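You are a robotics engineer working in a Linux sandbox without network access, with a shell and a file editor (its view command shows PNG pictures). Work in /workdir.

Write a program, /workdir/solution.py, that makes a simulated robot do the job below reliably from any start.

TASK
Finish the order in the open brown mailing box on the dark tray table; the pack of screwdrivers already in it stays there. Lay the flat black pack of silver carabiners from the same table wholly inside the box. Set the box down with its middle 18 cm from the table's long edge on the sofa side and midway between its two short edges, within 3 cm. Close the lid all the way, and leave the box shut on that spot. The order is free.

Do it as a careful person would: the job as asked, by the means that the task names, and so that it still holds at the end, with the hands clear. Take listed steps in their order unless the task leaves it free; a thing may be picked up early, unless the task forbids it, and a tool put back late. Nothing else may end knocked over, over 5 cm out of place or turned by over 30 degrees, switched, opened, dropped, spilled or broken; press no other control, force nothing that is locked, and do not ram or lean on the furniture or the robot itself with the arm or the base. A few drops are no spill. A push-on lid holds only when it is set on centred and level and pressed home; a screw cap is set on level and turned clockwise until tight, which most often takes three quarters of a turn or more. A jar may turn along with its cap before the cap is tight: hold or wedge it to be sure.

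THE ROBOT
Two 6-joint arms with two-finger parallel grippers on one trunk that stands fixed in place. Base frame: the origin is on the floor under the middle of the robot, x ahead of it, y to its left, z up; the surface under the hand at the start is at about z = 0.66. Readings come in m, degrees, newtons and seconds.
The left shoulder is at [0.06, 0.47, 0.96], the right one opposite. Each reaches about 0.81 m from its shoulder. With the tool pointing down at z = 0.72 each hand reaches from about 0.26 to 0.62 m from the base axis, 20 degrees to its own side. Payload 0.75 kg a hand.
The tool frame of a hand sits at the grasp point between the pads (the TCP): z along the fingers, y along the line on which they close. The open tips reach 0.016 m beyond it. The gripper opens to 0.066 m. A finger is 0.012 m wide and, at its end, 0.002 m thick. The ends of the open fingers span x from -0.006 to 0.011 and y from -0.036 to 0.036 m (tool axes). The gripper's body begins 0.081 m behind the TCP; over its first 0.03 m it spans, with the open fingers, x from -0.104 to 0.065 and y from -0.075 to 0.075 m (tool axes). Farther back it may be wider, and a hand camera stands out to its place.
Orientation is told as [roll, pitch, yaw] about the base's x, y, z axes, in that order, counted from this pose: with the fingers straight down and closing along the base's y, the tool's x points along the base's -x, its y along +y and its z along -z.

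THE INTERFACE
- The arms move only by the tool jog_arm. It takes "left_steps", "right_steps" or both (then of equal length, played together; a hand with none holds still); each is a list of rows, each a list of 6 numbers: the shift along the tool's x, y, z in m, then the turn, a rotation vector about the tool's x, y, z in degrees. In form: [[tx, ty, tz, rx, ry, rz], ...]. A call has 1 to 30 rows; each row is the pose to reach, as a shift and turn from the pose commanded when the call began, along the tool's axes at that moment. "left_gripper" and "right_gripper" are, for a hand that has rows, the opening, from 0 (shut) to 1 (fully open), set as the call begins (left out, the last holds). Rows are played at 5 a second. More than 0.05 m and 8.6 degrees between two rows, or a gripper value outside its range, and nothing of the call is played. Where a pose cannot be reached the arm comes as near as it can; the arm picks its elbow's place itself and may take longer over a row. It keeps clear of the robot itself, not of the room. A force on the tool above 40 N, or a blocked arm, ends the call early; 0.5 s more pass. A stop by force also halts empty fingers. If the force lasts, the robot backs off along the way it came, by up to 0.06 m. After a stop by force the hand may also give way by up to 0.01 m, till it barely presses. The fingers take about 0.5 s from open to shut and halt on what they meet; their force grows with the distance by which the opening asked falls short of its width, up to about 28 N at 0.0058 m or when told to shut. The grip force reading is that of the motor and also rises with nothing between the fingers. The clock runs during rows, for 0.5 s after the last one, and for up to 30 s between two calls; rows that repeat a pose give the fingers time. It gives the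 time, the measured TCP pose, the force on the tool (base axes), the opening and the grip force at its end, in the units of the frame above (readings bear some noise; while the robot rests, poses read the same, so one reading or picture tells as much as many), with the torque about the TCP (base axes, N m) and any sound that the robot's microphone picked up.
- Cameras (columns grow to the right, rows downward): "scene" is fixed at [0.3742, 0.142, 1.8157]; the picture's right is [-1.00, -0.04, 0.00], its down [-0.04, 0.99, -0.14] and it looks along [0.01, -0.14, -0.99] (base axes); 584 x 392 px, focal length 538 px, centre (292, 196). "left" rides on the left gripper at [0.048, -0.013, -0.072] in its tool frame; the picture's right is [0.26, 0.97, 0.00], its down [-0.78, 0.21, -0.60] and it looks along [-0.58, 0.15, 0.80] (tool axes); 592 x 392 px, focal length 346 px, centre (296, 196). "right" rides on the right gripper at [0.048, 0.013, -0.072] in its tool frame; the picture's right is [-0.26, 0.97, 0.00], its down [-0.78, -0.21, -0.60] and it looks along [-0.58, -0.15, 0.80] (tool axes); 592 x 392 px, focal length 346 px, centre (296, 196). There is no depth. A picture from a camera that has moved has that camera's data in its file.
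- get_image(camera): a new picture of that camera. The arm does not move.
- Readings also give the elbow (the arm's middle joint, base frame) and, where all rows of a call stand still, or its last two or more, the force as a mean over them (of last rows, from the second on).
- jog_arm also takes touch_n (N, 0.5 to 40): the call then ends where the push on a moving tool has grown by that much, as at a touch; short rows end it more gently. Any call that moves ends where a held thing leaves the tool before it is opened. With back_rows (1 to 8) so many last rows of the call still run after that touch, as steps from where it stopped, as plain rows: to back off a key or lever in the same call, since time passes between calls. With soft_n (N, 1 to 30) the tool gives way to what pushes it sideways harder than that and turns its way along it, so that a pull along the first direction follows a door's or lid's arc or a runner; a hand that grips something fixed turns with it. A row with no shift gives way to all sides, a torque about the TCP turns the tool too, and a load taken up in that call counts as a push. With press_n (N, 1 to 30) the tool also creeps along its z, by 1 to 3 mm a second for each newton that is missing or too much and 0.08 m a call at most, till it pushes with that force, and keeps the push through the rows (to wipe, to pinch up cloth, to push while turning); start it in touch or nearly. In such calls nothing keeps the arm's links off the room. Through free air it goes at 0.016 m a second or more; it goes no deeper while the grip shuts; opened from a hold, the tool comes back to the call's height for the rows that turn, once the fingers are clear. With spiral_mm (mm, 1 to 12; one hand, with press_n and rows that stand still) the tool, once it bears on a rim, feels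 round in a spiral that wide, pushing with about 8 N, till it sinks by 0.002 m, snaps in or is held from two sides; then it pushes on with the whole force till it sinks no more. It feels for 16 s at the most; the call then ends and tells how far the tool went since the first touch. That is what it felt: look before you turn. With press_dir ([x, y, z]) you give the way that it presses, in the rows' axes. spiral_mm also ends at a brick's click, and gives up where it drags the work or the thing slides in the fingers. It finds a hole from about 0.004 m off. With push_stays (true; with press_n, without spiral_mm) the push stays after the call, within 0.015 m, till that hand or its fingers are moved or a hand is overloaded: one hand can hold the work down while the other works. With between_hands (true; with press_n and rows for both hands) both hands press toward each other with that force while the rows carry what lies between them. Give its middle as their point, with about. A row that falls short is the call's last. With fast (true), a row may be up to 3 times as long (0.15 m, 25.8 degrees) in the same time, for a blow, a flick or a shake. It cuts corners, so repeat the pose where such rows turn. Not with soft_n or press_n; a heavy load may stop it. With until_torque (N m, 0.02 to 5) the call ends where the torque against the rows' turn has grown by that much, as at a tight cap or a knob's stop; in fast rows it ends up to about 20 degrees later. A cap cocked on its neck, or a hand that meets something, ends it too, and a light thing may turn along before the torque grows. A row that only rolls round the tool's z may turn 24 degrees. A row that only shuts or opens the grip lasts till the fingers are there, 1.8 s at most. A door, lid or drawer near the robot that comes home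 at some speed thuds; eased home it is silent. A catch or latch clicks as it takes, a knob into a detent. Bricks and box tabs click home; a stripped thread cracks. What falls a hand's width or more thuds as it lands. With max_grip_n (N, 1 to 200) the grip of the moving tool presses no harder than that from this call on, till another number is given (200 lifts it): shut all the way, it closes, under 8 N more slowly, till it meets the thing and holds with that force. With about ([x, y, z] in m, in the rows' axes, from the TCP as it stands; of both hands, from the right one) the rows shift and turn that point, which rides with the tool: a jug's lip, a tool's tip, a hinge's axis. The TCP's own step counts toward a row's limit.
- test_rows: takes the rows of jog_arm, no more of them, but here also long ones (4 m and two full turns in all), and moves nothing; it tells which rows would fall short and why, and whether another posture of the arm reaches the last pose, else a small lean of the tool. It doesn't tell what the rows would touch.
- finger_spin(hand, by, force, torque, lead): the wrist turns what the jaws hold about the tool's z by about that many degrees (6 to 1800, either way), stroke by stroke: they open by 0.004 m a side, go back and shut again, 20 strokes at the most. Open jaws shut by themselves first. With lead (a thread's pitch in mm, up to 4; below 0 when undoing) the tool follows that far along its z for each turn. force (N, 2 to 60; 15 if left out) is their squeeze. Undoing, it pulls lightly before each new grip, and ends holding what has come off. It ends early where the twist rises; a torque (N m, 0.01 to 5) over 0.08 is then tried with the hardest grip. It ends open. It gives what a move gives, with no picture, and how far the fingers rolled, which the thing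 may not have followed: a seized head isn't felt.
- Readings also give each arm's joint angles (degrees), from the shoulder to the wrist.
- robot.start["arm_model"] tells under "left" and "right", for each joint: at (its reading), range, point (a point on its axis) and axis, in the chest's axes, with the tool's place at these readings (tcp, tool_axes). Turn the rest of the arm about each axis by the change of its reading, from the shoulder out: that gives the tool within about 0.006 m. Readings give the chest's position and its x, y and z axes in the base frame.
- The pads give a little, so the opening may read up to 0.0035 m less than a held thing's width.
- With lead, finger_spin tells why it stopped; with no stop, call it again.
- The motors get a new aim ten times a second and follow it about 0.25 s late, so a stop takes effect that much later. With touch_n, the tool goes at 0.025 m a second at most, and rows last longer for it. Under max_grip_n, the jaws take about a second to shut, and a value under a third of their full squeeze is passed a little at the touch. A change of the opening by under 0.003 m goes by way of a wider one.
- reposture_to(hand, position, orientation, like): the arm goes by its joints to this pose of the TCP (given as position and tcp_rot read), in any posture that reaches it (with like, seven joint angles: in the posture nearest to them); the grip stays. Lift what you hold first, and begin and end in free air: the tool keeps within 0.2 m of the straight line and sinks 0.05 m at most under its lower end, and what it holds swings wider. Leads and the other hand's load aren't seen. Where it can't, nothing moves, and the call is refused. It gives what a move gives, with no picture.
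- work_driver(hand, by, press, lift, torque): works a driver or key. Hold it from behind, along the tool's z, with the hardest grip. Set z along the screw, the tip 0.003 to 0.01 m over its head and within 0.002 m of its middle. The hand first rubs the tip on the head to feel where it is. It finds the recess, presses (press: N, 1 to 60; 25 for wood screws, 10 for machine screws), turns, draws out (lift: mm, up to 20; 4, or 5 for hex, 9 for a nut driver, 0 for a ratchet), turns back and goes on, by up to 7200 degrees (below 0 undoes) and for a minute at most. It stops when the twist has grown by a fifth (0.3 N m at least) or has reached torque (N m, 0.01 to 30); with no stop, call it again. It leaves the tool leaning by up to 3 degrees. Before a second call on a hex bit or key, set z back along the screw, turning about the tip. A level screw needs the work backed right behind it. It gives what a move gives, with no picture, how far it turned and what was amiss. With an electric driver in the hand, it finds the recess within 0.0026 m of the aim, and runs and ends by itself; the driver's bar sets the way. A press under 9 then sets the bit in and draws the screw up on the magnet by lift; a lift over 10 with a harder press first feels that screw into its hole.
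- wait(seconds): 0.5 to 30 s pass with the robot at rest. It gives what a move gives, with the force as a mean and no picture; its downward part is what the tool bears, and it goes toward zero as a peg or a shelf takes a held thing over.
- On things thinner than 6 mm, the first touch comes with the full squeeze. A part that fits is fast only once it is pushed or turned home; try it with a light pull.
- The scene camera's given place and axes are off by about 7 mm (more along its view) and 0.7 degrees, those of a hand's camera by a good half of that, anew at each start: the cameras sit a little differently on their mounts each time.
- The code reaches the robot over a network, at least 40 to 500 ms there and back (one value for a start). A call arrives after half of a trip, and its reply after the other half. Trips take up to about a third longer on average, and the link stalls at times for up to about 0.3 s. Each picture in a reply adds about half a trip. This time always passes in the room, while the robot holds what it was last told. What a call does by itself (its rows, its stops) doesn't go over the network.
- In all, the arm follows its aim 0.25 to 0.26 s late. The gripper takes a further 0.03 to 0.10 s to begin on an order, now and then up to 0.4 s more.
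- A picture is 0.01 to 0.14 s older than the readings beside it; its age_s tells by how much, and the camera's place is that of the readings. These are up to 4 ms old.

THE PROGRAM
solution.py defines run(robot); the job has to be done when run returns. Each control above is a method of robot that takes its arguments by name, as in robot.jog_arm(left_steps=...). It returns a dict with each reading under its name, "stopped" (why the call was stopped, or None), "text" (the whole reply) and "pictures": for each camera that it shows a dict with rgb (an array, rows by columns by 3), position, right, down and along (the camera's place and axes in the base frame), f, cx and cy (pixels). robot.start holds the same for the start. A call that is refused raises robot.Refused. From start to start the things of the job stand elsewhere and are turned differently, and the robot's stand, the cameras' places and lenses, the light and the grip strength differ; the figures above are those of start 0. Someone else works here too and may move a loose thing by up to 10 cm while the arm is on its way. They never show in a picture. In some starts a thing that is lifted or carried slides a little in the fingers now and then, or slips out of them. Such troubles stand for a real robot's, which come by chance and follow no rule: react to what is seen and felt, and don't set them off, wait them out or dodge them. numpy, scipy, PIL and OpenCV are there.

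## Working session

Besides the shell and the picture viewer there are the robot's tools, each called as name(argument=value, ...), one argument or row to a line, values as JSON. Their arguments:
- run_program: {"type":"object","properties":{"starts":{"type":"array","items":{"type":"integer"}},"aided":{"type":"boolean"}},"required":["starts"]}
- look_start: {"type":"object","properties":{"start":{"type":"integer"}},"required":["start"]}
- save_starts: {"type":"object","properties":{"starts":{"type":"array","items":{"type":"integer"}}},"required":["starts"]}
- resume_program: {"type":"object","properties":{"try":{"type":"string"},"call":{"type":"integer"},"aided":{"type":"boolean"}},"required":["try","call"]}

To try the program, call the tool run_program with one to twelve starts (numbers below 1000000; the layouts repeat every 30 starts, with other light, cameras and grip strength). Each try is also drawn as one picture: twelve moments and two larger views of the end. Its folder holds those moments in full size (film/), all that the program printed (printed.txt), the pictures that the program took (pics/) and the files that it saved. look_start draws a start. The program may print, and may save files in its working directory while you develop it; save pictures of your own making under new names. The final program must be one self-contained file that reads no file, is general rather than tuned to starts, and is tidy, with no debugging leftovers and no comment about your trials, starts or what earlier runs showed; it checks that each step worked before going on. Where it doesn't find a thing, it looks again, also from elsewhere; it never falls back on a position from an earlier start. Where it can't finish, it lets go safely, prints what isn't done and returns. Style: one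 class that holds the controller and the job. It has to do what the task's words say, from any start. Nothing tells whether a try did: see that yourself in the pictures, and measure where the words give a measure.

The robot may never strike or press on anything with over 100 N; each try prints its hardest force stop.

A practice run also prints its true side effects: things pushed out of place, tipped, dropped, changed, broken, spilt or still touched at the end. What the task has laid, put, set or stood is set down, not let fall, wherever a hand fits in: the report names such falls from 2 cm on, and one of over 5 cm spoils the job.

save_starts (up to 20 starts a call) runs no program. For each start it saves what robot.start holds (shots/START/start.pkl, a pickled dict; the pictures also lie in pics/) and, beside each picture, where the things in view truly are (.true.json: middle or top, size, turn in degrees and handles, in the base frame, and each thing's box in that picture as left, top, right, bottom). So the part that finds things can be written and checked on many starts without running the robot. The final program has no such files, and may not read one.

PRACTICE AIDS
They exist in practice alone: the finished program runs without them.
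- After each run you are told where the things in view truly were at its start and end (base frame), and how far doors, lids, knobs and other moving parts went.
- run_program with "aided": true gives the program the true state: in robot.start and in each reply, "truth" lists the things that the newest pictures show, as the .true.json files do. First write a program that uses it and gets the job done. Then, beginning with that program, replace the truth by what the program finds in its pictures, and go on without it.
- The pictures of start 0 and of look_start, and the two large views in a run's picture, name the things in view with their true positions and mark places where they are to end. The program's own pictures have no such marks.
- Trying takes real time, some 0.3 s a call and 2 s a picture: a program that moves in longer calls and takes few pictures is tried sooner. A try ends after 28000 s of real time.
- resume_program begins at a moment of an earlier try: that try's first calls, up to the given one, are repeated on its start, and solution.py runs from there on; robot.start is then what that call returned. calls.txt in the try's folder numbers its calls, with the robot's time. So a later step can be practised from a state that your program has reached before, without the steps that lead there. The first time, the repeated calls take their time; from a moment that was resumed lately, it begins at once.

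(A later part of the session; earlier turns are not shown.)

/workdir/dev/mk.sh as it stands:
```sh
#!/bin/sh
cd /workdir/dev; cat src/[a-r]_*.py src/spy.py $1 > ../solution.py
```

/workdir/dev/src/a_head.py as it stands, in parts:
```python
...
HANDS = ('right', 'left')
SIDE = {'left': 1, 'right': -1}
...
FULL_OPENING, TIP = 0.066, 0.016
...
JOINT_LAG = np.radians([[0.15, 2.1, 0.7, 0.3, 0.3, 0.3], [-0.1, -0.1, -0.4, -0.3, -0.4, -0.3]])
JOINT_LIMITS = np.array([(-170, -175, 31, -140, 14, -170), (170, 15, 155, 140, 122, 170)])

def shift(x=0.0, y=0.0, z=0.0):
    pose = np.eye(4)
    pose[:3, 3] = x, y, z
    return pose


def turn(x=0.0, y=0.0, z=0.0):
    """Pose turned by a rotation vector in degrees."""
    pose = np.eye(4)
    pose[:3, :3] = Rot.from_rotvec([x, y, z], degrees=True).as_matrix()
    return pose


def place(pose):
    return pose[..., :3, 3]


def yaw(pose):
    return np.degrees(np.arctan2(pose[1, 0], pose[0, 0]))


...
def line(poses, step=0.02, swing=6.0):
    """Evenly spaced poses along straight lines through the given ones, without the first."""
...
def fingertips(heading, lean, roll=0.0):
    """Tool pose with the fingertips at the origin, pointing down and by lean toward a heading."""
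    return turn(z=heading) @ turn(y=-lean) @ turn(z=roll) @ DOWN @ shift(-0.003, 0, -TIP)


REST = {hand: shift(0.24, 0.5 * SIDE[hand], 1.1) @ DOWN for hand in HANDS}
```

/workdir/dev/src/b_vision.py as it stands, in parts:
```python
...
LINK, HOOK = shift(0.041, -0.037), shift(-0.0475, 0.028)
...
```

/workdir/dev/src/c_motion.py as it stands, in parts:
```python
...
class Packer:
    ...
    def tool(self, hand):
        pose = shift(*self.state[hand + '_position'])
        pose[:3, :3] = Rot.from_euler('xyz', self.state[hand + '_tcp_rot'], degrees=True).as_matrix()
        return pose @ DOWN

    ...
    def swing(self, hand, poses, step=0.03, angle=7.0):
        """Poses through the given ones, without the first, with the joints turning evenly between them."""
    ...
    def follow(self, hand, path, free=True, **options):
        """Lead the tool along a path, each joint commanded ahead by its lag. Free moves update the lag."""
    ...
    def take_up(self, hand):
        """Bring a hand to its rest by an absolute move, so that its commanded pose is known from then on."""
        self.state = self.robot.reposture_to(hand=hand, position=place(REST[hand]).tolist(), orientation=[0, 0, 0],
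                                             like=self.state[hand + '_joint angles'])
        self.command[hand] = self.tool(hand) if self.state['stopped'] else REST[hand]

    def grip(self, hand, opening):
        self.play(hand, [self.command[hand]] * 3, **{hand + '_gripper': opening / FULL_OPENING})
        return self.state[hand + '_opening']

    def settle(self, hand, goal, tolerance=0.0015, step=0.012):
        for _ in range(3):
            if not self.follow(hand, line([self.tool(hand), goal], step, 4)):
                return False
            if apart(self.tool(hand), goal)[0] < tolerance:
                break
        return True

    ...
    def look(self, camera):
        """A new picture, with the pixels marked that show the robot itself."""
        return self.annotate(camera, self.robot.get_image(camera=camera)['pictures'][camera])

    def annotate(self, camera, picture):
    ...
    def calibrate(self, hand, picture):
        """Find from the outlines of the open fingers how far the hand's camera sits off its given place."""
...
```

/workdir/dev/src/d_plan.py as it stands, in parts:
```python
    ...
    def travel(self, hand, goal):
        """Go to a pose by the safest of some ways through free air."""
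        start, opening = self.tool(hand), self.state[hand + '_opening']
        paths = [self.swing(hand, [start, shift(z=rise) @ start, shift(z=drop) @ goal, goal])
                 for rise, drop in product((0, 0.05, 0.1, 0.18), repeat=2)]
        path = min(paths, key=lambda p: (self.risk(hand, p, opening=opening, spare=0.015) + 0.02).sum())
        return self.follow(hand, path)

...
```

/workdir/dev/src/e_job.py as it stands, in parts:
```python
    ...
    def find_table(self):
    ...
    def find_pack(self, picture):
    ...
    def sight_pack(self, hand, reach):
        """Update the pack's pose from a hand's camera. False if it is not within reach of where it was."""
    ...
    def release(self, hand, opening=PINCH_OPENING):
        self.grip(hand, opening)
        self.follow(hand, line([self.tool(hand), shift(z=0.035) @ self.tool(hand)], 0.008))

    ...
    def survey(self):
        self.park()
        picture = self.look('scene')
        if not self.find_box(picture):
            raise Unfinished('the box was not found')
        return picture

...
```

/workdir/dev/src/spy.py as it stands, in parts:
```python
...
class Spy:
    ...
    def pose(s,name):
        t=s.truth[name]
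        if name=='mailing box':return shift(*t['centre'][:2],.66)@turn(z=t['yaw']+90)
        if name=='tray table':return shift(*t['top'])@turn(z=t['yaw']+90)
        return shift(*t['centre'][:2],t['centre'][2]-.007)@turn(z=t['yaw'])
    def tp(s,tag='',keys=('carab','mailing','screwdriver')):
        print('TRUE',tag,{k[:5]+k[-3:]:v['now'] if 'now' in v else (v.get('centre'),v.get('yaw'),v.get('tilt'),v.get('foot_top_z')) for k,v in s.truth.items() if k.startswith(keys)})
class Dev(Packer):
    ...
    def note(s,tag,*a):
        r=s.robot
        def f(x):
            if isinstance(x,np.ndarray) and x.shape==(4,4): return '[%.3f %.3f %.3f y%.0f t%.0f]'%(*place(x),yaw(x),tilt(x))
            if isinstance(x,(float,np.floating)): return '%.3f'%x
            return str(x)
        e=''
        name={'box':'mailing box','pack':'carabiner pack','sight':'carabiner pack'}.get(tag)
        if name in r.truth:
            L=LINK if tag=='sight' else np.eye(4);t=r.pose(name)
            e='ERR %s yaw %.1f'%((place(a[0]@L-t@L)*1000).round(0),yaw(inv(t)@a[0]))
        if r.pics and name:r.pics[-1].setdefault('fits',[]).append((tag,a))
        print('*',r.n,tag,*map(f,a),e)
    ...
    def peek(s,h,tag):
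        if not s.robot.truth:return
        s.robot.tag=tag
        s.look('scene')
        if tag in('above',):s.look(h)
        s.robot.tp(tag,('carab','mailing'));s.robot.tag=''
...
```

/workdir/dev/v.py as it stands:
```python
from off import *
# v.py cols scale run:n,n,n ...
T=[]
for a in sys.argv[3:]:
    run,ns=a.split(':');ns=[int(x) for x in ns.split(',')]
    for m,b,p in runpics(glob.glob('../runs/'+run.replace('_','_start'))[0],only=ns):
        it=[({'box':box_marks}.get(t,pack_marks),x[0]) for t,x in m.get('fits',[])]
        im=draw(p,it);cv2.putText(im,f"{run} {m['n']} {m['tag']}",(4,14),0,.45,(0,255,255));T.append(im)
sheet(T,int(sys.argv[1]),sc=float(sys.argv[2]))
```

```bash
cd /workdir/dev; cat > e10.py <<'E'
def experiment(r):
    b=Dev(r)
    for h in HANDS: b.mount[h],_=b.calibrate(h,b.annotate(h,r.start['pictures'][h]))
    for h in HANDS: b.follow(h,b.swing(h,[b.tool(h),REST[h]]),free=False);b.take_up(h)
    b.find_table();b.find_pack(b.survey())
    h='left' if abs(yaw(b.pack))<90 else 'right';S=SIDE[h]
    b.grip(h,.045)
    hold=shift(.005,.015)@fingertips(-90,10)
    b.travel(h,b.pack@shift(z=.11)@hold@shift(.03));b.sight_pack(h,.13)
    b.settle(h,b.pack@shift(z=.028)@hold);b.sight_pack(h,.13)
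    b.follow(h,line([b.tool(h),b.pack@shift(z=.016)@hold,b.pack@shift(z=-.003)@hold],.005),free=False)
    print('OP',b.grip(h,0))
    edge=b.table@shift(min(-.115,(inv(b.table)@b.box)[0,3]-.185),S*.235)@turn(z=90-S*(90+12))
    move=shift(*place(edge)[:2])@turn(z=yaw(edge)-yaw(b.pack))@shift(*-place(b.pack)[:2])
    st=shift(z=.002)@b.tool(h)
    b.follow(h,line([b.tool(h),st,move@st],.01,3),free=False);b.release(h,.045)
    b.note('edge',edge);b.find_pack(b.survey())
    hold=shift(-S*.02,.0695,.0005)@fingertips(-90+S*12,90,90*S)
    b.grip(h,.066)
    for dy,z,l in((.17,.10,60),(.15,.06,70),(.135,.015,85)):
        p=b.pack@shift(-S*.02,dy,z)@fingertips(-90+S*12,l,90*S)
        (b.travel if l==60 else b.settle)(h,p);old=b.pack;b.sight_pack(h,.05);b.note('scene had',old);b.pack=old
    b.peek('scene','before')
    b.settle(h,b.pack@shift(-S*.02,.0695,.015)@fingertips(-90+S*12,85,90*S),.003)
    b.look(h)
    print('OP',b.grip(h,0));b.look(h);b.find_pack(b.look('scene'));r.tp('gripped')
    b.note('tip',inv(b.pack)@b.tool(h)@shift(.003,0,TIP))
    slot=b.box@turn(z=90-90*S)@shift(0,-.03)
    T=lambda z,a:slot@shift(0,-.1095,z)@turn(x=a)@shift(0,.1095)
    for tag,P in(('up',[shift(z=.13)@b.pack]),('over',[T(.13,15)]),('tilt',[T(.11,30)]),('in',[T(.06,30)]),('down',[T(.005,30)])):
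        b.follow(h,line([b.tool(h),*[p@hold for p in P]],.012,4),free=tag!='down');b.peek('scene',tag);b.note('want',P[-1])
        if tag=='tilt':
            t=r.pose('carabiner pack');e=place(P[-1])-place(t)+place(r.pose('mailing box'))-place(b.box);print('e',e)
            slot=shift(*e[:2])@slot@turn(z=yaw(P[-1])-yaw(t))
    b.grip(h,.066);b.peek('scene','open');b.look(h)
    for tag,y,z,l in(('a',.085,.05,45),('b',.10,.04,32),('c',.125,.04,30),('d',.14,.14,30)):
        b.follow(h,line([b.tool(h),slot@shift(-S*.02,y,z)@fingertips(-90+S*15,l,90*S-S*15)@shift(0,-S*.033)],.006,4),free=False);b.peek('scene',tag);b.look(h)
    b.find_pack(b.survey())
E
./mk.sh e10.py
```

```text
(no output)
```

run_program(
  starts=[1,19],
  aided=true,
)

```text
start 1: the program ran to its end; ended at 121 s after 61 calls; force stops 0; side effects: screwdriver pack tipped; screwdriver pack on the floor; screwdriver pack was pushed out of place; mailer was dropped, not set down; picture: runs/019_start1/film.png
truly, at the start (base frame, m): carabiner pack middle [0.299, -0.149, 0.667], turned -177.0 degrees; mailing box middle [0.496, 0.016, 0.704], turned -90.0 degrees; tray table top [0.407, 0.0, 0.66], turned -90.0 degrees; mailing box lid middle [0.606, 0.016, 0.855], turned to 100.0 degrees (shut 0.0, open 100.0); screwdriver pack middle [0.494, 0.016, 0.678], turned 0.0 degrees
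truly, at the end (base frame, m): carabiner pack middle [0.254, -0.057, 0.667], turned -141.0 degrees; mailing box middle [0.336, -0.399, 0.044], turned 15.0 degrees; tray table top [0.407, 0.0, 0.66], turned -90.0 degrees; mailing box lid middle [0.34, -0.413, 0.095], turned to 3.8 degrees (shut 0.0, open 100.0)
truly, parts that move: mailing box lid turns from 0 (shut) to 100 (open) degrees: 100 at the start, 3.8 to 100 on the way, 3.8 at the end

start 19: the program ran to its end; ended at 122 s after 65 calls; force stops 2, the hardest at 40 N; side effects: none; picture: runs/019_start19/film.png
truly, at the start (base frame, m): carabiner pack middle [0.34, -0.03, 0.667], turned 0.0 degrees; mailing box middle [0.536, 0.06, 0.704], turned -90.0 degrees; tray table top [0.457, 0.05, 0.66], turned -90.0 degrees; mailing box lid middle [0.646, 0.06, 0.855], turned to 100.0 degrees (shut 0.0, open 100.0)
truly, at the end (base frame, m): carabiner pack middle [0.353, 0.277, 0.667], turned -10.0 degrees; mailing box middle [0.591, 0.101, 0.704], turned -92.0 degrees; tray table top [0.457, 0.05, 0.66], turned -90.0 degrees; mailing box lid middle [0.701, 0.098, 0.855], turned to 100.0 degrees (shut 0.0, open 100.0); screwdriver pack middle [0.587, 0.101, 0.678], turned -2.0 degrees; tampon box middle [0.931, 0.135, 0.672], turned -81.0 degrees; tampon box middle [0.945, 0.049, 0.672], turned -84.0 degrees
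truly, parts that move: mailing box lid turns from 0 (shut) to 100 (open) degrees: 100 at the start, 99.1 to 100 on the way, 100 at the end
```

```bash
cd /workdir/dev; for s in 1 19; do grep -v '^$' ../runs/019_start$s/printed.txt | sed -n 5,42p | cut -c1-210; done
```

```text
* 5 platform [-0.0058  0.      0.    ] 0.667 [-0.0063 -0.0014  0.0218] 
* 6 box [0.499 0.033 0.660 y-1 t0] 0.578 1.000 ERR [ 3. 17.  0.] yaw -0.5
* 6 pack [0.300 -0.130 0.660 y-177 t0] 0.641 1.000 ERR [ 1. 19.  0.] yaw -0.1
  #8 t29 right to [ 0.298 -0.175  0.781] err mm [-1.5 -3.  -1.7] 0.5 deg F [3.8, 1.9, 6.2] op 0.045 
* 9 sight [0.300 -0.153 0.664 y175 t3] 0.600 0.567 right ERR [7. 1. 7.] yaw -8.2
  #10 t32 right to [ 0.296 -0.17   0.708] err mm [ 0.3  0.8 -0.4] 0.5 deg F [-6.3, -5.1, 7.3] op 0.045 
* 11 sight [0.304 -0.157 0.664 y174 t3] 0.460 0.537 right ERR [11. -1.  6.] yaw -8.8
  #12 t36 right to [ 0.298 -0.171  0.677] err mm [ 0.7 -0.1  3.1] 0.4 deg F [-7.6, -11.7, 19.2] op 0.0446 
OP 0.032
  #14 t39 right to [ 0.285 -0.227  0.682] err mm [ 1.   0.8 -1.7] 0.3 deg F [6.3, 7.8, -13.6] op 0.0318 
  #16 t42 right to [ 0.284 -0.227  0.716] err mm [-0.4 -0.5 -3. ] 0.4 deg F [7.7, 8.0, -12.7] op 0.0448 
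* 16 edge [0.285 -0.213 0.660 y-169 t0] 
  #17 t48 right to [ 0.24 -0.5   1.1 ] err mm [-2.2  1.2  1.2] 0.6 deg F [2.2, 1.8, -8.7] op 0.0448 
  repost 48.8 None [0.2387, -0.4998, 1.1005] [-0.2, -0.1, 0.0]
* 19 box [0.499 0.033 0.660 y-0 t0] 0.576 1.000 ERR [ 3. 17.  0.] yaw -0.4
* 19 pack [0.280 -0.186 0.660 y-160 t0] 0.634 0.894 ERR [ 1. 18.  0.] yaw -0.7
  #21 t63 right to [ 0.326 -0.365  0.768] err mm [0.  0.4 0.1] 0.2 deg F [6.7, -2.1, 4.4] op 0.0658 
* 22 sight [0.305 -0.202 0.667 y-167 t6] 0.271 0.622 right ERR [29.  9. 12.] yaw -8.0
* 22 scene had [0.280 -0.186 0.660 y-160 t0] 
  #23 t68 right to [ 0.319 -0.348  0.725] err mm [ 1.3  0.1 -0.6] 0.0 deg F [-7.8, 0.6, 9.3] op 0.0658 
* 24 sight [0.307 -0.210 0.670 y-166 t4] 0.236 0.677 right ERR [31. -0. 14.] yaw -7.0
* 24 scene had [0.280 -0.186 0.660 y-160 t0] 
  TEXT 25 ['right hand out of reach, approached as far as the arm can: row 5 (row 5: joint 2 at its end (1 is at the shoulder); short by 0.006 m and 2.0 degrees)']
  #25 t73 right to [ 0.314 -0.335  0.676] err mm [ 1.  -2.1  7.2] 2.0 deg F [-6.4, 0.6, 11.6] op 0.0658 STOP
* 26 sight [0.310 -0.198 0.664 y-165 t4] 0.185 0.733 right ERR [34. 11.  7.] yaw -5.9
* 26 scene had [0.280 -0.186 0.660 y-160 t0] 
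TRUE before {'caraback': ([0.279, -0.204, 0.667], -159.0, 0, [0.66, 0.674]), 'mailibox': ([0.496, 0.016, 0.704], -90.0, 0, [0.66, 0.748]), 'maililid': 100.0}
  TEXT 28 ['right hand out of reach, approached as far as the arm can: row 2 (row 2: joint 2 at its end (1 is at the shoulder); short by 0.011 m and 1.0 degrees)']
  #28 t79 right to [ 0.291 -0.273  0.676] err mm [ 24.7 -53.5   7. ] 2.3 deg F [7.0, -1.5, -1.2] op 0.0658 STOP
OP 0.0016
* 32 pack [0.281 -0.186 0.660 y-160 t0] 0.585 0.899 ERR [  4.  16. -12.] yaw -1.4
TRUE gripped {'caraback': ([0.277, -0.202, 0.679], -159.0, 6, [0.657, 0.701]), 'mailibox': ([0.496, 0.016, 0.704], -90.0, 0, [0.66, 0.748]), 'maililid': 100.0, 'screwack': ([0.494, 0.016, 0.678], 0.0, 0, [0.664
* 32 tip [0.014 0.128 0.022 y-12 t97] 
  #33 t91 right to [ 0.29  -0.273  0.791] err mm [ 0.3 -0.5  1.7] 0.5 deg F [5.9, -1.4, -17.5] op 0.0038 
TRUE up {'caraback': ([0.259, -0.164, 0.731], -160.0, 37, [0.659, 0.804]), 'mailibox': ([0.496, 0.016, 0.704], -90.0, 0, [0.66, 0.748]), 'maililid': 100.0}
* 34 want [0.281 -0.186 0.790 y-160 t0] 
  TEXT 35 ['stopped in row 15 (right hand): the held thing left the tool; the commanded pose is now the measured one']
  #35 t94 right to [ 0.478 -0.016  0.841] err mm [-100.6 -135.6  -19.6] 13.5 deg F [5.8, 3.5, 0.3] op 0.0 STOP
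* 5 platform [-0.0189  0.      0.    ] 0.563 [0.0001 0.0005 0.0032] 
* 6 box [0.536 0.055 0.660 y-1 t0] 0.849 1.000 ERR [-0. -5.  0.] yaw -0.5
* 6 pack [0.339 -0.033 0.660 y-1 t0] 0.362 1.000 ERR [-1. -3.  0.] yaw -1.0
  #9 t33 left to [0.345 0.012 0.781] err mm [-0.8 -1.2 -4.8] 0.4 deg F [-9.1, 14.0, 5.0] op 0.0449 
* 10 sight [0.340 -0.039 0.652 y-3 t3] 0.591 0.641 left ERR [ -2. -11.  -5.] yaw -3.2
  #11 t36 left to [ 0.344 -0.023  0.696] err mm [-1.4  2.4 -4.5] 0.9 deg F [-9.8, 16.6, 7.3] op 0.0449 
  #12 t37 left to [ 0.344 -0.023  0.696] err mm [-1.6  1.6 -6.1] 0.2 deg F [10.0, -17.8, -8.9] op 0.0449 
  #13 t38 left to [ 0.344 -0.023  0.696] err mm [-2.1  2.6 -4.3] 0.9 deg F [-2.6, 1.6, -8.6] op 0.0449 
* 14 sight [0.338 -0.037 0.651 y-4 t3] 0.515 0.531 left ERR [ -5. -10.  -6.] yaw -3.6
  #15 t42 left to [ 0.343 -0.022  0.665] err mm [ 2.9 -4.1 13.7] 0.8 deg F [-9.1, 14.4, 21.8] op 0.0455 
OP 0.0304
  #18 t51 left to [0.358 0.292 0.68 ] err mm [ 0.2  0.3 -0.3] 0.2 deg F [9.3, -5.5, -14.0] op 0.0297 
  #20 t54 left to [0.359 0.293 0.716] err mm [ 1.2 -0.2  0.1] 0.5 deg F [7.1, -2.3, -13.8] op 0.0446 
* 20 edge [0.347 0.284 0.660 y-14 t0] 
  #21 t60 left to [0.24 0.5  1.1 ] err mm [-1.7  1.  -1.7] 0.2 deg F [2.7, 0.6, -8.2] op 0.0446 
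  repost 60.5 None [0.2387, 0.5, 1.0979] [0.1, 0.2, 0.1]
* 23 box [0.536 0.055 0.660 y-1 t0] 0.850 1.000 ERR [-0. -5.  0.] yaw -0.5
* 23 pack [0.357 0.274 0.660 y-11 t0] 0.630 1.000 ERR [ 4. -3.  0.] yaw -1.0
  #25 t72 left to [0.372 0.459 0.768] err mm [-1.2  2.   1.4] 0.1 deg F [-7.3, -4.4, 8.9] op 0.0657 
* 26 sight [0.347 0.278 0.641 y-12 t3] 0.553 0.360 left ERR [ -7.  -0. -20.] yaw -2.2
* 26 scene had [0.357 0.274 0.660 y-11 t0] 
  #27 t75 left to [0.368 0.44  0.725] err mm [ 0.7  1.5 -0.7] 0.5 deg F [-7.2, -3.5, 9.4] op 0.0657 
  #28 t76 left to [0.368 0.44  0.725] err mm [-0.6 -0.4 -0.3] 0.4 deg F [-4.3, -2.0, -7.4] op 0.0657 
* 29 sight [0.345 0.274 0.644 y-13 t3] 0.432 0.422 left ERR [-10.  -5. -17.] yaw -2.7
* 29 scene had [0.357 0.274 0.660 y-11 t0] 
  TEXT 30 ['left hand out of reach, approached as far as the arm can: row 5 (row 5: joint 2 at its end (1 is at the shoulder); short by 0.008 m and 2.0 degrees)']
  #30 t79 left to [0.365 0.427 0.676] err mm [1.4 1.2 7.3] 2.6 deg F [-7.2, -3.2, 10.6] op 0.0657 STOP
* 31 sight [0.380 0.259 0.657 y12 t21] 0.210 0.651 left ERR [ 37.  -2. -22.] yaw 22.3
* 31 scene had [0.357 0.274 0.660 y-11 t0] 
TRUE before {'caraback': ([0.353, 0.277, 0.667], -10.0, 0, [0.66, 0.673]), 'mailibox': ([0.536, 0.06, 0.704], -90.0, 0, [0.66, 0.748]), 'maililid': 100.0}
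  TEXT 33 ['left hand out of reach, approached as far as the arm can: row 2 (row 2: joint 2 at its end (1 is at the shoulder); short by 0.009 m and 0.0 degrees)']
  #33 t85 left to [0.353 0.362 0.676] err mm [15.  53.   6.5] 2.3 deg F [5.5, 4.4, 1.3] op 0.0657 STOP
OP 0.0
* 37 pack [0.356 0.274 0.660 y-11 t0] 0.634 0.992 ERR [ 3. -3.  0.] yaw -1.0
TRUE gripped {'caraback': ([0.353, 0.277, 0.667], -10.0, 0, [0.66, 0.673]), 'mailibox': ([0.536, 0.06, 0.704], -90.0, 0, [0.66, 0.748]), 'maililid': 100.0, 'screwack': ([0.534, 0.06, 0.678], 0.0, 0, [0.664, 0.6
* 37 tip [-0.016 0.123 0.021 y-168 t97] 
  #38 t96 left to [0.353 0.362 0.791] err mm [ 1.1 -2.1 -0. ] 0.7 deg F [5.7, 3.5, -14.6] op 0.0 
TRUE up {'caraback': ([0.353, 0.277, 0.667], -10.0, 0, [0.66, 0.673]), 'mailibox': ([0.536, 0.06, 0.704], -90.0, 0, [0.66, 0.748]), 'maililid': 100.0}
```

View /workdir/runs/019_start1/film.png

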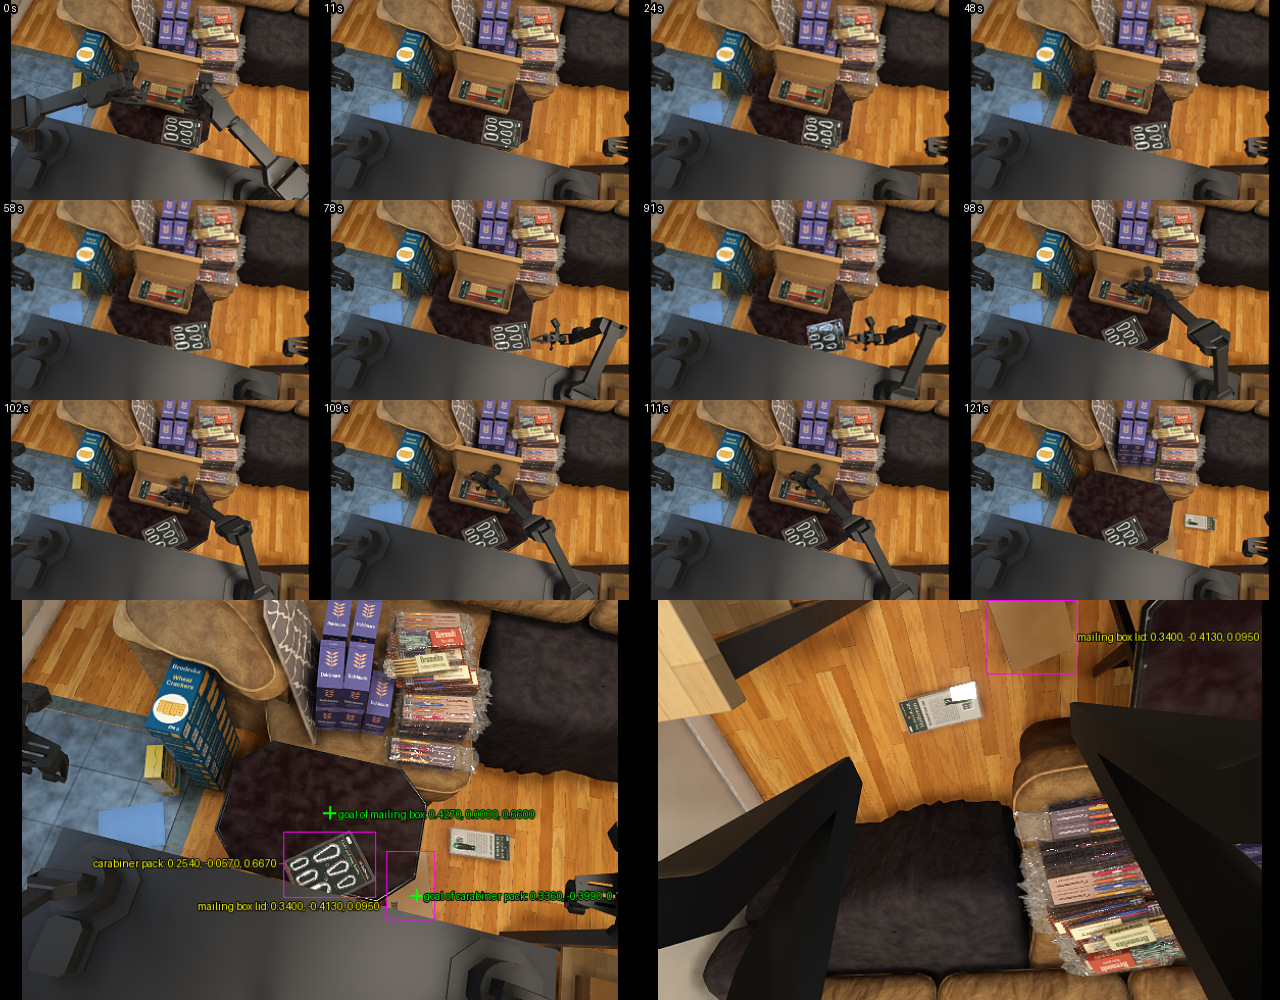

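```bash
cd /workdir/dev; sed -i 's/(170, 15, 155/(170, -10, 155/' src/a_head.py; python3 v.py 3 .8 019_1:11,22,24,26,29,31 019_19:26,29,31
```

```text
(no output)
```

View /tmp/m.png

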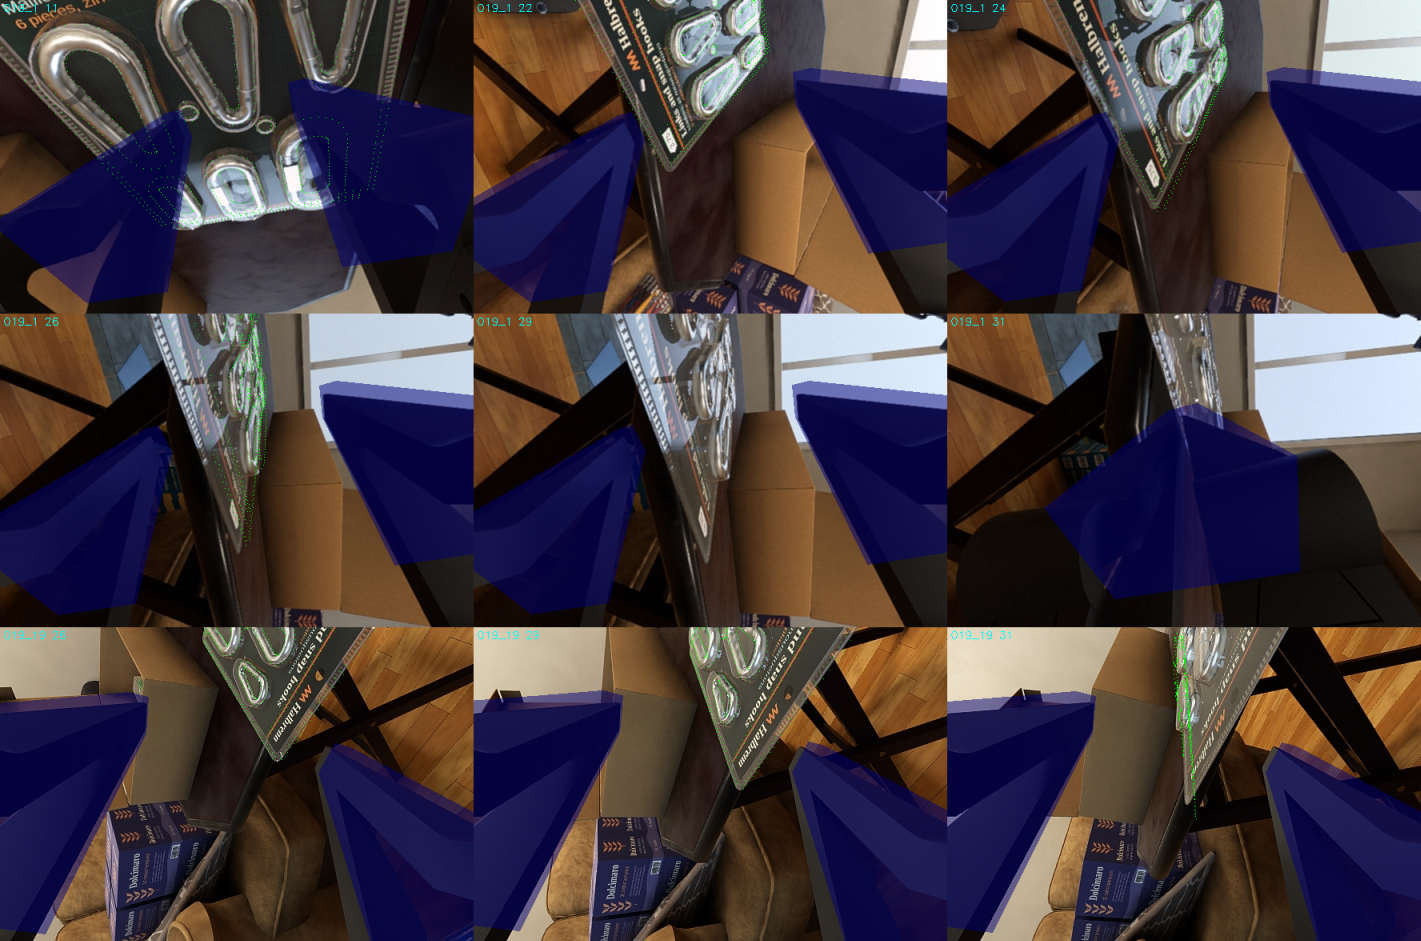

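```bash
cd /workdir/dev; python3 - <<'E'
s=open('e10.py').read()
a=s.index("    for dy,z,l in");b=s.index("    b.note('tip'")
s=s[:a]+'''    old=b.pack
    b.travel(h,b.pack@shift(-S*.02,.13,.10)@fingertips(-90-S*5,48,90*S));b.sight_pack(h,.05)
    G=lambda y,z,l:b.pack@shift(-S*.02,y,z)@fingertips(-90+S*12,l,90*S)
    b.settle(h,G(.145,.07,65),.003);b.sight_pack(h,.05)
    b.settle(h,G(.14,.005,68),.003)
    assert b.settle(h,G(.062,.003,68),.003)
    b.look(h)
    b.follow(h,line([b.tool(h),G(.058,.03,70)],.005),free=False)
    b.follow(h,line([b.tool(h),G(.058,.06,70)],.008),free=False,**{h+'_gripper':0})
    print('OP',b.grip(h,0));b.look(h);b.pack=old;b.look('scene');r.tp('gripped')
'''+s[s.index("    slot=b.box"):]
s=s.replace("('up',[shift(z=.13)@b.pack])","('up',[b.pack@shift(0,-.1095,.13)@turn(x=15)@shift(0,.1095)])")
s=s.replace("        b.follow(h,line([b.tool(h),*[p@hold","        assert b.follow(h,line([b.tool(h),*[p@hold")
s=s.replace("S=SIDE[h]\n","S=SIDE[h];y0=yaw(b.pack)\n").replace("yaw(edge)-yaw(b.pack)","yaw(edge)-y0")
s=s.replace("        b.follow(h,line([b.tool(h),slot@","        assert b.follow(h,line([b.tool(h),slot@")
open('e10.py','w').write(s)
s=open('src/spy.py').read()
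s=s.replace("L=LINK if tag=='sight' else np.eye(4);t=r.pose(name)","L=shift(*place(inv(a[0])@s.tool(a[-1]))) if tag=='sight' else np.eye(4);t=r.pose(name)")
s=s.replace("def tp(s,tag='',keys=('carab','mailing','screwdriver'))","def tp(s,tag='',keys=('carab','mailing'))")
open('src/spy.py','w').write(s)
E
./mk.sh e10.py
```

```text
(no output)
```

run_program(
  starts=[1,19],
  aided=true,
)

```text
start 1: the program ran to its end; ended at 89 s after 33 calls; force stops 3, the hardest at 58 N; side effects: carabiner pack is still touched; picture: runs/020_start1/film.png
truly, at the start (base frame, m): carabiner pack middle [0.299, -0.149, 0.667], turned -177.0 degrees; mailing box middle [0.496, 0.016, 0.704], turned -90.0 degrees; tray table top [0.407, 0.0, 0.66], turned -90.0 degrees; mailing box lid middle [0.606, 0.016, 0.855], turned to 100.0 degrees (shut 0.0, open 100.0); screwdriver pack middle [0.494, 0.016, 0.678], turned 0.0 degrees
truly, at the end (base frame, m): carabiner pack middle [0.28, -0.205, 0.667], turned -167.0 degrees; mailing box middle [0.496, 0.016, 0.704], turned -90.0 degrees; tray table top [0.407, 0.0, 0.66], turned -90.0 degrees; mailing box lid middle [0.606, 0.016, 0.855], turned to 100.0 degrees (shut 0.0, open 100.0); screwdriver pack middle [0.494, 0.016, 0.678], turned 0.0 degrees
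truly, parts that move: mailing box lid turns from 0 (shut) to 100 (open) degrees: 100 at the start, 100 to 100 on the way, 100 at the end

start 19: the program ran to its end; ended at 93 s after 36 calls; force stops 3, the hardest at 56 N; side effects: none; picture: runs/020_start19/film.png
truly, at the start (base frame, m): carabiner pack middle [0.34, -0.03, 0.667], turned 0.0 degrees; mailing box middle [0.536, 0.06, 0.704], turned -90.0 degrees; tray table top [0.457, 0.05, 0.66], turned -90.0 degrees; mailing box lid middle [0.646, 0.06, 0.855], turned to 100.0 degrees (shut 0.0, open 100.0)
truly, at the end (base frame, m): carabiner pack middle [0.356, 0.274, 0.667], turned -12.0 degrees; mailing box middle [0.536, 0.06, 0.704], turned -90.0 degrees; tray table top [0.457, 0.05, 0.66], turned -90.0 degrees; mailing box lid middle [0.646, 0.06, 0.855], turned to 100.0 degrees (shut 0.0, open 100.0); screwdriver pack middle [0.534, 0.06, 0.678], turned 0.0 degrees
truly, parts that move: mailing box lid turns from 0 (shut) to 100 (open) degrees: 100 at the start, 100 to 100 on the way, 100 at the end
```

```bash
cd /workdir/dev; for s in 1 19; do grep -v '^$' ../runs/020_start$s/printed.txt | sed -n '16,$p' | cut -c1-170; done
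```

```text
* 16 edge [0.285 -0.213 0.660 y-169 t0] 
  #17 t49 right to [ 0.24 -0.5   1.1 ] err mm [0.  1.1 2. ] 0.4 deg F [2.1, 2.0, -9.4] op 0.0456 
  repost 49.8 None [0.2401, -0.4998, 1.101] [-0.1, -0.1, 0.0]
* 19 box [0.499 0.033 0.660 y-0 t0] 0.572 1.000 ERR [ 3. 17.  0.] yaw -0.5
* 19 pack [0.281 -0.187 0.660 y-168 t0] 0.640 0.921 ERR [ 1. 18.  0.] yaw -1.2
  #21 t63 right to [ 0.294 -0.329  0.771] err mm [1.1 0.4 1. ] 0.2 deg F [-7.0, -1.8, 5.9] op 0.0656 
* 22 sight [0.301 -0.211 0.667 y-175 t4] 0.454 0.869 right ERR [11. -7.  7.] yaw -8.3
  #23 t70 right to [ 0.299 -0.373  0.743] err mm [-0.3  0.5 -0.3] 0.4 deg F [-2.4, 2.3, 7.3] op 0.0656 
* 24 sight [0.311 -0.208 0.659 y-173 t7] 0.314 0.580 right ERR [23. -7. -9.] yaw -5.9
  #25 t77 right to [ 0.311 -0.365  0.661] err mm [ 1.2 -0.9 -0.4] 0.2 deg F [-6.4, 0.4, 10.5] op 0.0656 
  #26 t79 right to [ 0.301 -0.288  0.664] err mm [ 1.6 -0.3 -1. ] 0.4 deg F [7.6, -2.0, -1.9] op 0.0656 
  TEXT 28 ['stopped in row 6 (right hand): the force on the tool passed its limit at 40 N (the readings are from after the stop); the commanded pose is now the measured o
  #28 t81 right to [ 0.303 -0.285  0.691] err mm [  0.3  -0.6 -19. ] 2.2 deg F [-1.3, 4.9, -0.6] op 0.0659 STOP
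  TEXT 29 ['stopped in row 2 (right hand): the force on the tool passed its limit at 58 N (the readings are from after the stop); the commanded pose is now the measured o
  #29 t82 right to [ 0.306 -0.287  0.721] err mm [ -4.   -1.5 -59.4] 4.4 deg F [2.9, -0.3, -5.2] op 0.0486 STOP
OP 0.0408
TRUE gripped {'caraback': ([0.28, -0.205, 0.667], -167.0, 0, [0.66, 0.673]), 'mailibox': ([0.496, 0.016, 0.704], -90.0, 0, [0.66, 0.748]), 'maililid': 100.0}
  TEXT 33 ['stopped in row 3 (right hand): the force on the tool passed its limit at 45 N (the readings are from after the stop); the commanded pose is now the measured o
  #33 t89 right to [ 0.277 -0.269  0.841] err mm [  23.   -21.  -181.3] 15.2 deg F [-2.9, -2.9, 2.6] op 0.0419 STOP
Traceback (most recent call last):
  File "solution.py", line 867, in run
    try:experiment(spy)
        ~~~~~~~~~~^^^^^
  File "solution.py", line 903, in experiment
    assert b.follow(h,line([b.tool(h),*[p@hold for p in P]],.012,4),free=tag!='down');b.peek('scene',tag);b.note('want',P[-1])
           ~~~~~~~~^^^^^^^^^^^^^^^^^^^^^^^^^^^^^^^^^^^^^^^^^^^^^^^^^^^^^^^^^^^^^^^^^^
AssertionError
  #19 t54 left to [0.36  0.29  0.714] err mm [ 0.1 -0.8 -2.3] 0.2 deg F [8.9, -4.4, -12.4] op 0.0452 
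* 19 edge [0.347 0.285 0.660 y-14 t0] 
  #20 t60 left to [0.24 0.5  1.1 ] err mm [-1.6  0.3  0.2] 0.2 deg F [3.4, 0.0, -8.1] op 0.0452 
  repost 60.8 None [0.2384, 0.5001, 1.1001] [0.0, 0.1, 0.0]
* 22 box [0.536 0.055 0.660 y-1 t0] 0.851 1.000 ERR [-0. -5.  0.] yaw -0.5
* 22 pack [0.359 0.271 0.660 y-13 t0] 0.628 1.000 ERR [ 3. -3.  0.] yaw -0.7
  #24 t74 left to [0.375 0.413 0.771] err mm [ 1.   2.7 -0.9] 0.5 deg F [-10.3, -2.1, 7.0] op 0.066 
* 25 sight [0.352 0.275 0.644 y-14 t3] 0.516 0.678 left ERR [ -3.  -3. -11.] yaw -2.3
  #26 t77 left to [0.369 0.433 0.726] err mm [1.1 0.5 2.1] 0.4 deg F [-6.8, -4.0, 8.0] op 0.066 
* 27 sight [0.348 0.273 0.643 y-14 t3] 0.459 0.424 left ERR [ -4.  -6. -10.] yaw -2.3
  #28 t80 left to [0.366 0.427 0.661] err mm [-0.2  1.2 -0.7] 0.4 deg F [-7.9, -2.6, 9.7] op 0.066 
  #29 t83 left to [0.347 0.352 0.655] err mm [-0.7 -0.1 -2.1] 0.5 deg F [6.6, 2.9, 2.1] op 0.066 
  TEXT 31 ['stopped in row 7 (left hand): the force on the tool passed its limit at 40 N (the readings are from after the stop); the commanded pose is now the measured on
  #31 t85 left to [0.346 0.347 0.682] err mm [ -0.8   0.3 -10.9] 1.0 deg F [-0.9, 0.5, 0.2] op 0.066 STOP
  TEXT 32 ['stopped in row 3 (left hand): the force on the tool passed its limit at 56 N (the readings are from after the stop); the commanded pose is now the measured on
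  #32 t86 left to [0.345 0.346 0.712] err mm [ -1.1   7.  -56.8] 4.2 deg F [0.8, 0.7, -3.2] op 0.0419 STOP
OP 0.0238
TRUE gripped {'caraback': ([0.356, 0.274, 0.667], -12.0, 0, [0.66, 0.674]), 'mailibox': ([0.536, 0.06, 0.704], -90.0, 0, [0.66, 0.748]), 'maililid': 100.0}
  TEXT 36 ['stopped in row 3 (left hand): the force on the tool passed its limit at 49 N (the readings are from after the stop); the commanded pose is now the measured on
  #36 t93 left to [0.357 0.353 0.841] err mm [ -14.8   -0.3 -187. ] 12.3 deg F [-4.2, -1.0, -12.1] op 0.029 STOP
Traceback (most recent call last):
  File "solution.py", line 867, in run
    try:experiment(spy)
        ~~~~~~~~~~^^^^^
  File "solution.py", line 903, in experiment
    assert b.follow(h,line([b.tool(h),*[p@hold for p in P]],.012,4),free=tag!='down');b.peek('scene',tag);b.note('want',P[-1])
           ~~~~~~~~^^^^^^^^^^^^^^^^^^^^^^^^^^^^^^^^^^^^^^^^^^^^^^^^^^^^^^^^^^^^^^^^^^
AssertionError
```

```bash
cd /workdir/dev; python3 - <<'E'
s=open('e10.py').read()
s=s.replace("y0=yaw(b.pack)","y0=yaw(b.pack);p0=b.pack").replace("shift(*-place(b.pack)[:2])","shift(*-place(p0)[:2])").replace("min(-.115,","min(-.11,").replace("S*.235","S*.255")
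s=s.replace("G(.062,.003,68)","G(.064,.003,68)").replace("G(.058,","G(.06,")
open('e10.py','w').write(s)
E
./mk.sh e10.py
```

```text
(no output)
```

run_program(
  starts=[1,19],
  aided=true,
)

```text
start 1: the program ran to its end; ended at 116 s after 61 calls; force stops 0; side effects: none; picture: runs/021_start1/film.png
truly, at the start (base frame, m): carabiner pack middle [0.299, -0.149, 0.667], turned -177.0 degrees; mailing box middle [0.496, 0.016, 0.704], turned -90.0 degrees; tray table top [0.407, 0.0, 0.66], turned -90.0 degrees; mailing box lid middle [0.606, 0.016, 0.855], turned to 100.0 degrees (shut 0.0, open 100.0); screwdriver pack middle [0.494, 0.016, 0.678], turned 0.0 degrees
truly, at the end (base frame, m): carabiner pack middle [0.493, 0.081, 0.727], turned -178.0 degrees; mailing box middle [0.496, 0.016, 0.704], turned -90.0 degrees; tray table top [0.407, 0.0, 0.66], turned -90.0 degrees; mailing box lid middle [0.606, 0.016, 0.855], turned to 100.0 degrees (shut 0.0, open 100.0)
truly, parts that move: mailing box lid turns from 0 (shut) to 100 (open) degrees: 100 at the start, 100 to 100 on the way, 100 at the end

start 19: the program ran to its end; ended at 92 s after 36 calls; force stops 4, the hardest at 55 N; side effects: none; picture: runs/021_start19/film.png
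truly, at the start (base frame, m): carabiner pack middle [0.34, -0.03, 0.667], turned 0.0 degrees; mailing box middle [0.536, 0.06, 0.704], turned -90.0 degrees; tray table top [0.457, 0.05, 0.66], turned -90.0 degrees; mailing box lid middle [0.646, 0.06, 0.855], turned to 100.0 degrees (shut 0.0, open 100.0)
truly, at the end (base frame, m): carabiner pack middle [0.359, 0.265, 0.667], turned -11.0 degrees; mailing box middle [0.537, 0.06, 0.704], turned -90.0 degrees; tray table top [0.457, 0.05, 0.66], turned -90.0 degrees; mailing box lid middle [0.647, 0.06, 0.855], turned to 100.0 degrees (shut 0.0, open 100.0); screwdriver pack middle [0.535, 0.06, 0.678], turned 0.0 degrees
truly, parts that move: mailing box lid turns from 0 (shut) to 100 (open) degrees: 100 at the start, 100 to 100 on the way, 100 at the end
```

```bash
cd /workdir/dev; for s in 1 19; do grep -v '^$' ../runs/021_start$s/printed.txt | sed -n '20,$p' | cut -c1-150; done
```

```text
* 19 pack [0.295 -0.230 0.660 y-168 t0] 0.620 0.966 ERR [ 1. 18.  0.] yaw -0.4
  #21 t61 right to [ 0.308 -0.371  0.771] err mm [0.5 1.5 1.1] 1.1 deg F [-9.7, -0.1, 6.3] op 0.0659 
* 22 sight [0.315 -0.253 0.666 y-176 t3] 0.456 0.848 right ERR [11. -6.  5.] yaw -7.8
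  #23 t68 right to [ 0.311 -0.415  0.741] err mm [-0.1  1.  -0.8] 0.4 deg F [-6.6, 4.6, 9.8] op 0.0659 
* 24 sight [0.324 -0.251 0.661 y-173 t7] 0.334 0.565 right ERR [25. -7. -8.] yaw -4.8
  #25 t74 right to [ 0.324 -0.408  0.661] err mm [ 0.2 -1.2  0. ] 0.6 deg F [-7.1, 2.3, 10.4] op 0.0659 
  #26 t77 right to [ 0.315 -0.332  0.665] err mm [ 0.5 -0.1 -0.1] 0.2 deg F [7.0, -3.0, -0.7] op 0.0659 
  #28 t79 right to [ 0.317 -0.33   0.692] err mm [ 0.6  0.6 -1.3] 0.3 deg F [4.9, -1.4, -17.6] op 0.0659 
  #29 t80 right to [ 0.32  -0.332  0.722] err mm [ 0.7 -1.  -0.7] 0.5 deg F [6.5, 0.9, -17.0] op 0.0016 
OP 0.0014
TRUE gripped {'caraback': ([0.297, -0.243, 0.702], -168.0, 16, [0.66, 0.744]), 'mailibox': ([0.496, 0.016, 0.704], -90.0, 0, [0.66, 0.748]), 'maililid
  #33 t85 right to [ 0.291 -0.311  0.841] err mm [ 0.9 -1.3 -0.6] 0.9 deg F [9.3, -1.4, -17.6] op 0.0021 
TRUE up {'caraback': ([0.266, -0.225, 0.811], -164.0, 23, [0.756, 0.866]), 'mailibox': ([0.496, 0.016, 0.704], -90.0, 0, [0.66, 0.748]), 'maililid': 1
* 34 want [0.294 -0.226 0.818 y-168 t15] 
  #36 t92 right to [ 0.478 -0.016  0.841] err mm [ -6.8   0.  -10.7] 1.4 deg F [-12.7, -11.3, 5.2] op 0.0016 
TRUE over {'caraback': ([0.457, 0.081, 0.797], -172.0, 21, [0.747, 0.847]), 'mailibox': ([0.496, 0.016, 0.704], -90.0, 0, [0.66, 0.748]), 'maililid': 
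* 37 want [0.499 0.067 0.818 y180 t15] 
  #38 t94 right to [0.479 0.004 0.868] err mm [ 0.2  1.2 -1.4] 0.9 deg F [-1.8, -2.6, -9.7] op 0.0014 
TRUE tilt {'caraback': ([0.471, 0.092, 0.816], -173.0, 33, [0.747, 0.885]), 'mailibox': ([0.496, 0.016, 0.704], -90.0, 0, [0.66, 0.748]), 'maililid': 
* 39 want [0.500 0.078 0.825 y180 t30] 
e [ 0.0253 -0.0313  0.0158]
  #40 t95 right to [0.479 0.004 0.818] err mm [-1.5  4.8 15.8] 3.0 deg F [-8.2, -6.4, 10.6] op 0.0032 
TRUE in {'caraback': ([0.467, 0.101, 0.796], -173.0, 23, [0.745, 0.848]), 'mailibox': ([0.496, 0.016, 0.704], -90.0, 0, [0.659, 0.748]), 'maililid': 1
* 41 want [0.500 0.078 0.775 y180 t30] 
  #42 t98 right to [0.479 0.004 0.763] err mm [ 2.7 -0.8  0.5] 0.5 deg F [-11.1, -9.6, 13.3] op 0.0176 
TRUE down {'caraback': ([0.467, 0.103, 0.759], -173.0, 3, [0.746, 0.773]), 'mailibox': ([0.496, 0.016, 0.704], -90.0, 0, [0.66, 0.748]), 'maililid': 1
* 43 want [0.500 0.078 0.720 y180 t30] 
TRUE open {'caraback': ([0.468, 0.103, 0.755], -173.0, 0, [0.748, 0.761]), 'mailibox': ([0.496, 0.016, 0.704], -90.0, 0, [0.66, 0.748]), 'maililid': 1
  #47 t101 right to [ 0.493 -0.037  0.744] err mm [0.7 0.3 3.6] 0.7 deg F [6.6, 3.7, -10.3] op 0.0658 
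TRUE a {'caraback': ([0.468, 0.103, 0.755], -173.0, 0, [0.748, 0.761]), 'mailibox': ([0.496, 0.016, 0.704], -90.0, 0, [0.66, 0.748]), 'maililid': 100.
  #50 t103 right to [ 0.494 -0.045  0.731] err mm [-2.4  0.9 -5.1] 0.2 deg F [-14.4, -10.9, 9.6] op 0.0653 
TRUE b {'caraback': ([0.496, 0.087, 0.728], -176.0, 15, [0.691, 0.765]), 'mailibox': ([0.496, 0.016, 0.704], -90.0, 0, [0.66, 0.748]), 'maililid': 100
  #53 t105 right to [ 0.491 -0.069  0.73 ] err mm [ 3.2 -0.4  1.7] 2.9 deg F [13.8, 12.4, -11.7] op 0.0658 
TRUE c {'caraback': ([0.495, 0.084, 0.727], -177.0, 15, [0.691, 0.763]), 'mailibox': ([0.496, 0.016, 0.704], -90.0, 0, [0.66, 0.748]), 'maililid': 100
  #56 t110 right to [ 0.488 -0.084  0.83 ] err mm [ 1.4 -1.4  1.2] 0.7 deg F [11.1, 9.6, -7.7] op 0.0658 
TRUE d {'caraback': ([0.493, 0.081, 0.727], -178.0, 15, [0.692, 0.763]), 'mailibox': ([0.496, 0.016, 0.704], -90.0, 0, [0.66, 0.748]), 'maililid': 100
  #59 t115 right to [ 0.24 -0.5   1.1 ] err mm [-0.4  1.7  1.1] 3.0 deg F [10.0, 0.1, 6.3] op 0.0658 
  repost 116.2 None [0.2395, -0.4992, 1.0999] [0.1, -0.3, 0.3]
* 61 box [0.499 0.033 0.660 y0 t0] 0.573 1.000 ERR [ 3. 17.  0.] yaw 0.1
* 61 pack [0.512 0.105 0.688 y176 t0] 0.399 1.000 ERR [ 19.  24. -32.] yaw -6.1
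  repost 59.5 None [0.2401, 0.5009, 1.1003] [0.1, -0.6, 0.0]
* 22 box [0.537 0.055 0.660 y-1 t0] 0.852 1.000 ERR [-0. -5.  0.] yaw -0.8
* 22 pack [0.363 0.263 0.660 y-12 t0] 0.630 1.000 ERR [ 4. -2.  0.] yaw -1.1
  #24 t73 left to [0.377 0.404 0.771] err mm [5.9 3.6 0.4] 0.6 deg F [-8.9, -1.6, 7.8] op 0.0657 
* 25 sight [0.356 0.267 0.644 y-14 t3] 0.512 0.641 left ERR [ -1.  -2. -11.] yaw -2.9
  #26 t76 left to [0.371 0.425 0.726] err mm [ 0.8  0.8 -0.3] 0.4 deg F [-8.1, -5.0, 8.6] op 0.0657 
* 27 sight [0.351 0.263 0.643 y-13 t3] 0.445 0.428 left ERR [ -3.  -6. -10.] yaw -2.5
  #28 t79 left to [0.367 0.418 0.661] err mm [-0.2  0.9  0.1] 0.4 deg F [-7.0, -1.4, 9.7] op 0.0657 
  #29 t81 left to [0.35  0.345 0.655] err mm [-0.2  0.1 -0.6] 0.3 deg F [5.9, 2.6, 2.4] op 0.0657 
  TEXT 31 ['stopped in row 7 (left hand): the force on the tool passed its limit at 40 N (the readings are from after the stop); the commanded pose is
  #31 t83 left to [0.348 0.34  0.682] err mm [ -8.3  -0.5 -13.5] 2.5 deg F [-1.6, -0.2, -1.2] op 0.066 STOP
  TEXT 32 ['stopped in row 3 (left hand): the force on the tool passed its limit at 55 N (the readings are from after the stop); the commanded pose is
  #32 t84 left to [0.347 0.339 0.711] err mm [-10.4   4.6 -56.4] 4.2 deg F [-0.8, -0.7, -3.0] op 0.0482 STOP
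OP 0.0267
TRUE gripped {'caraback': ([0.359, 0.265, 0.667], -11.0, 0, [0.66, 0.674]), 'mailibox': ([0.537, 0.06, 0.704], -90.0, 0, [0.66, 0.748]), 'maililid': 1
  TEXT 36 ['stopped in row 3 (left hand): the force on the tool passed its limit at 49 N (the readings are from after the stop); the commanded pose is
  #36 t92 left to [0.359 0.344 0.841] err mm [ -24.9    1.1 -189.2] 12.9 deg F [-3.9, 0.7, -1.5] op 0.0304 STOP
Traceback (most recent call last):
  File "solution.py", line 867, in run
    try:experiment(spy)
        ~~~~~~~~~~^^^^^
  File "solution.py", line 903, in experiment
    assert b.follow(h,line([b.tool(h),*[p@hold for p in P]],.012,4),free=tag!='down');b.peek('scene',tag);b.note('want',P[-1])
           ~~~~~~~~^^^^^^^^^^^^^^^^^^^^^^^^^^^^^^^^^^^^^^^^^^^^^^^^^^^^^^^^^^^^^^^^^^
AssertionError
```

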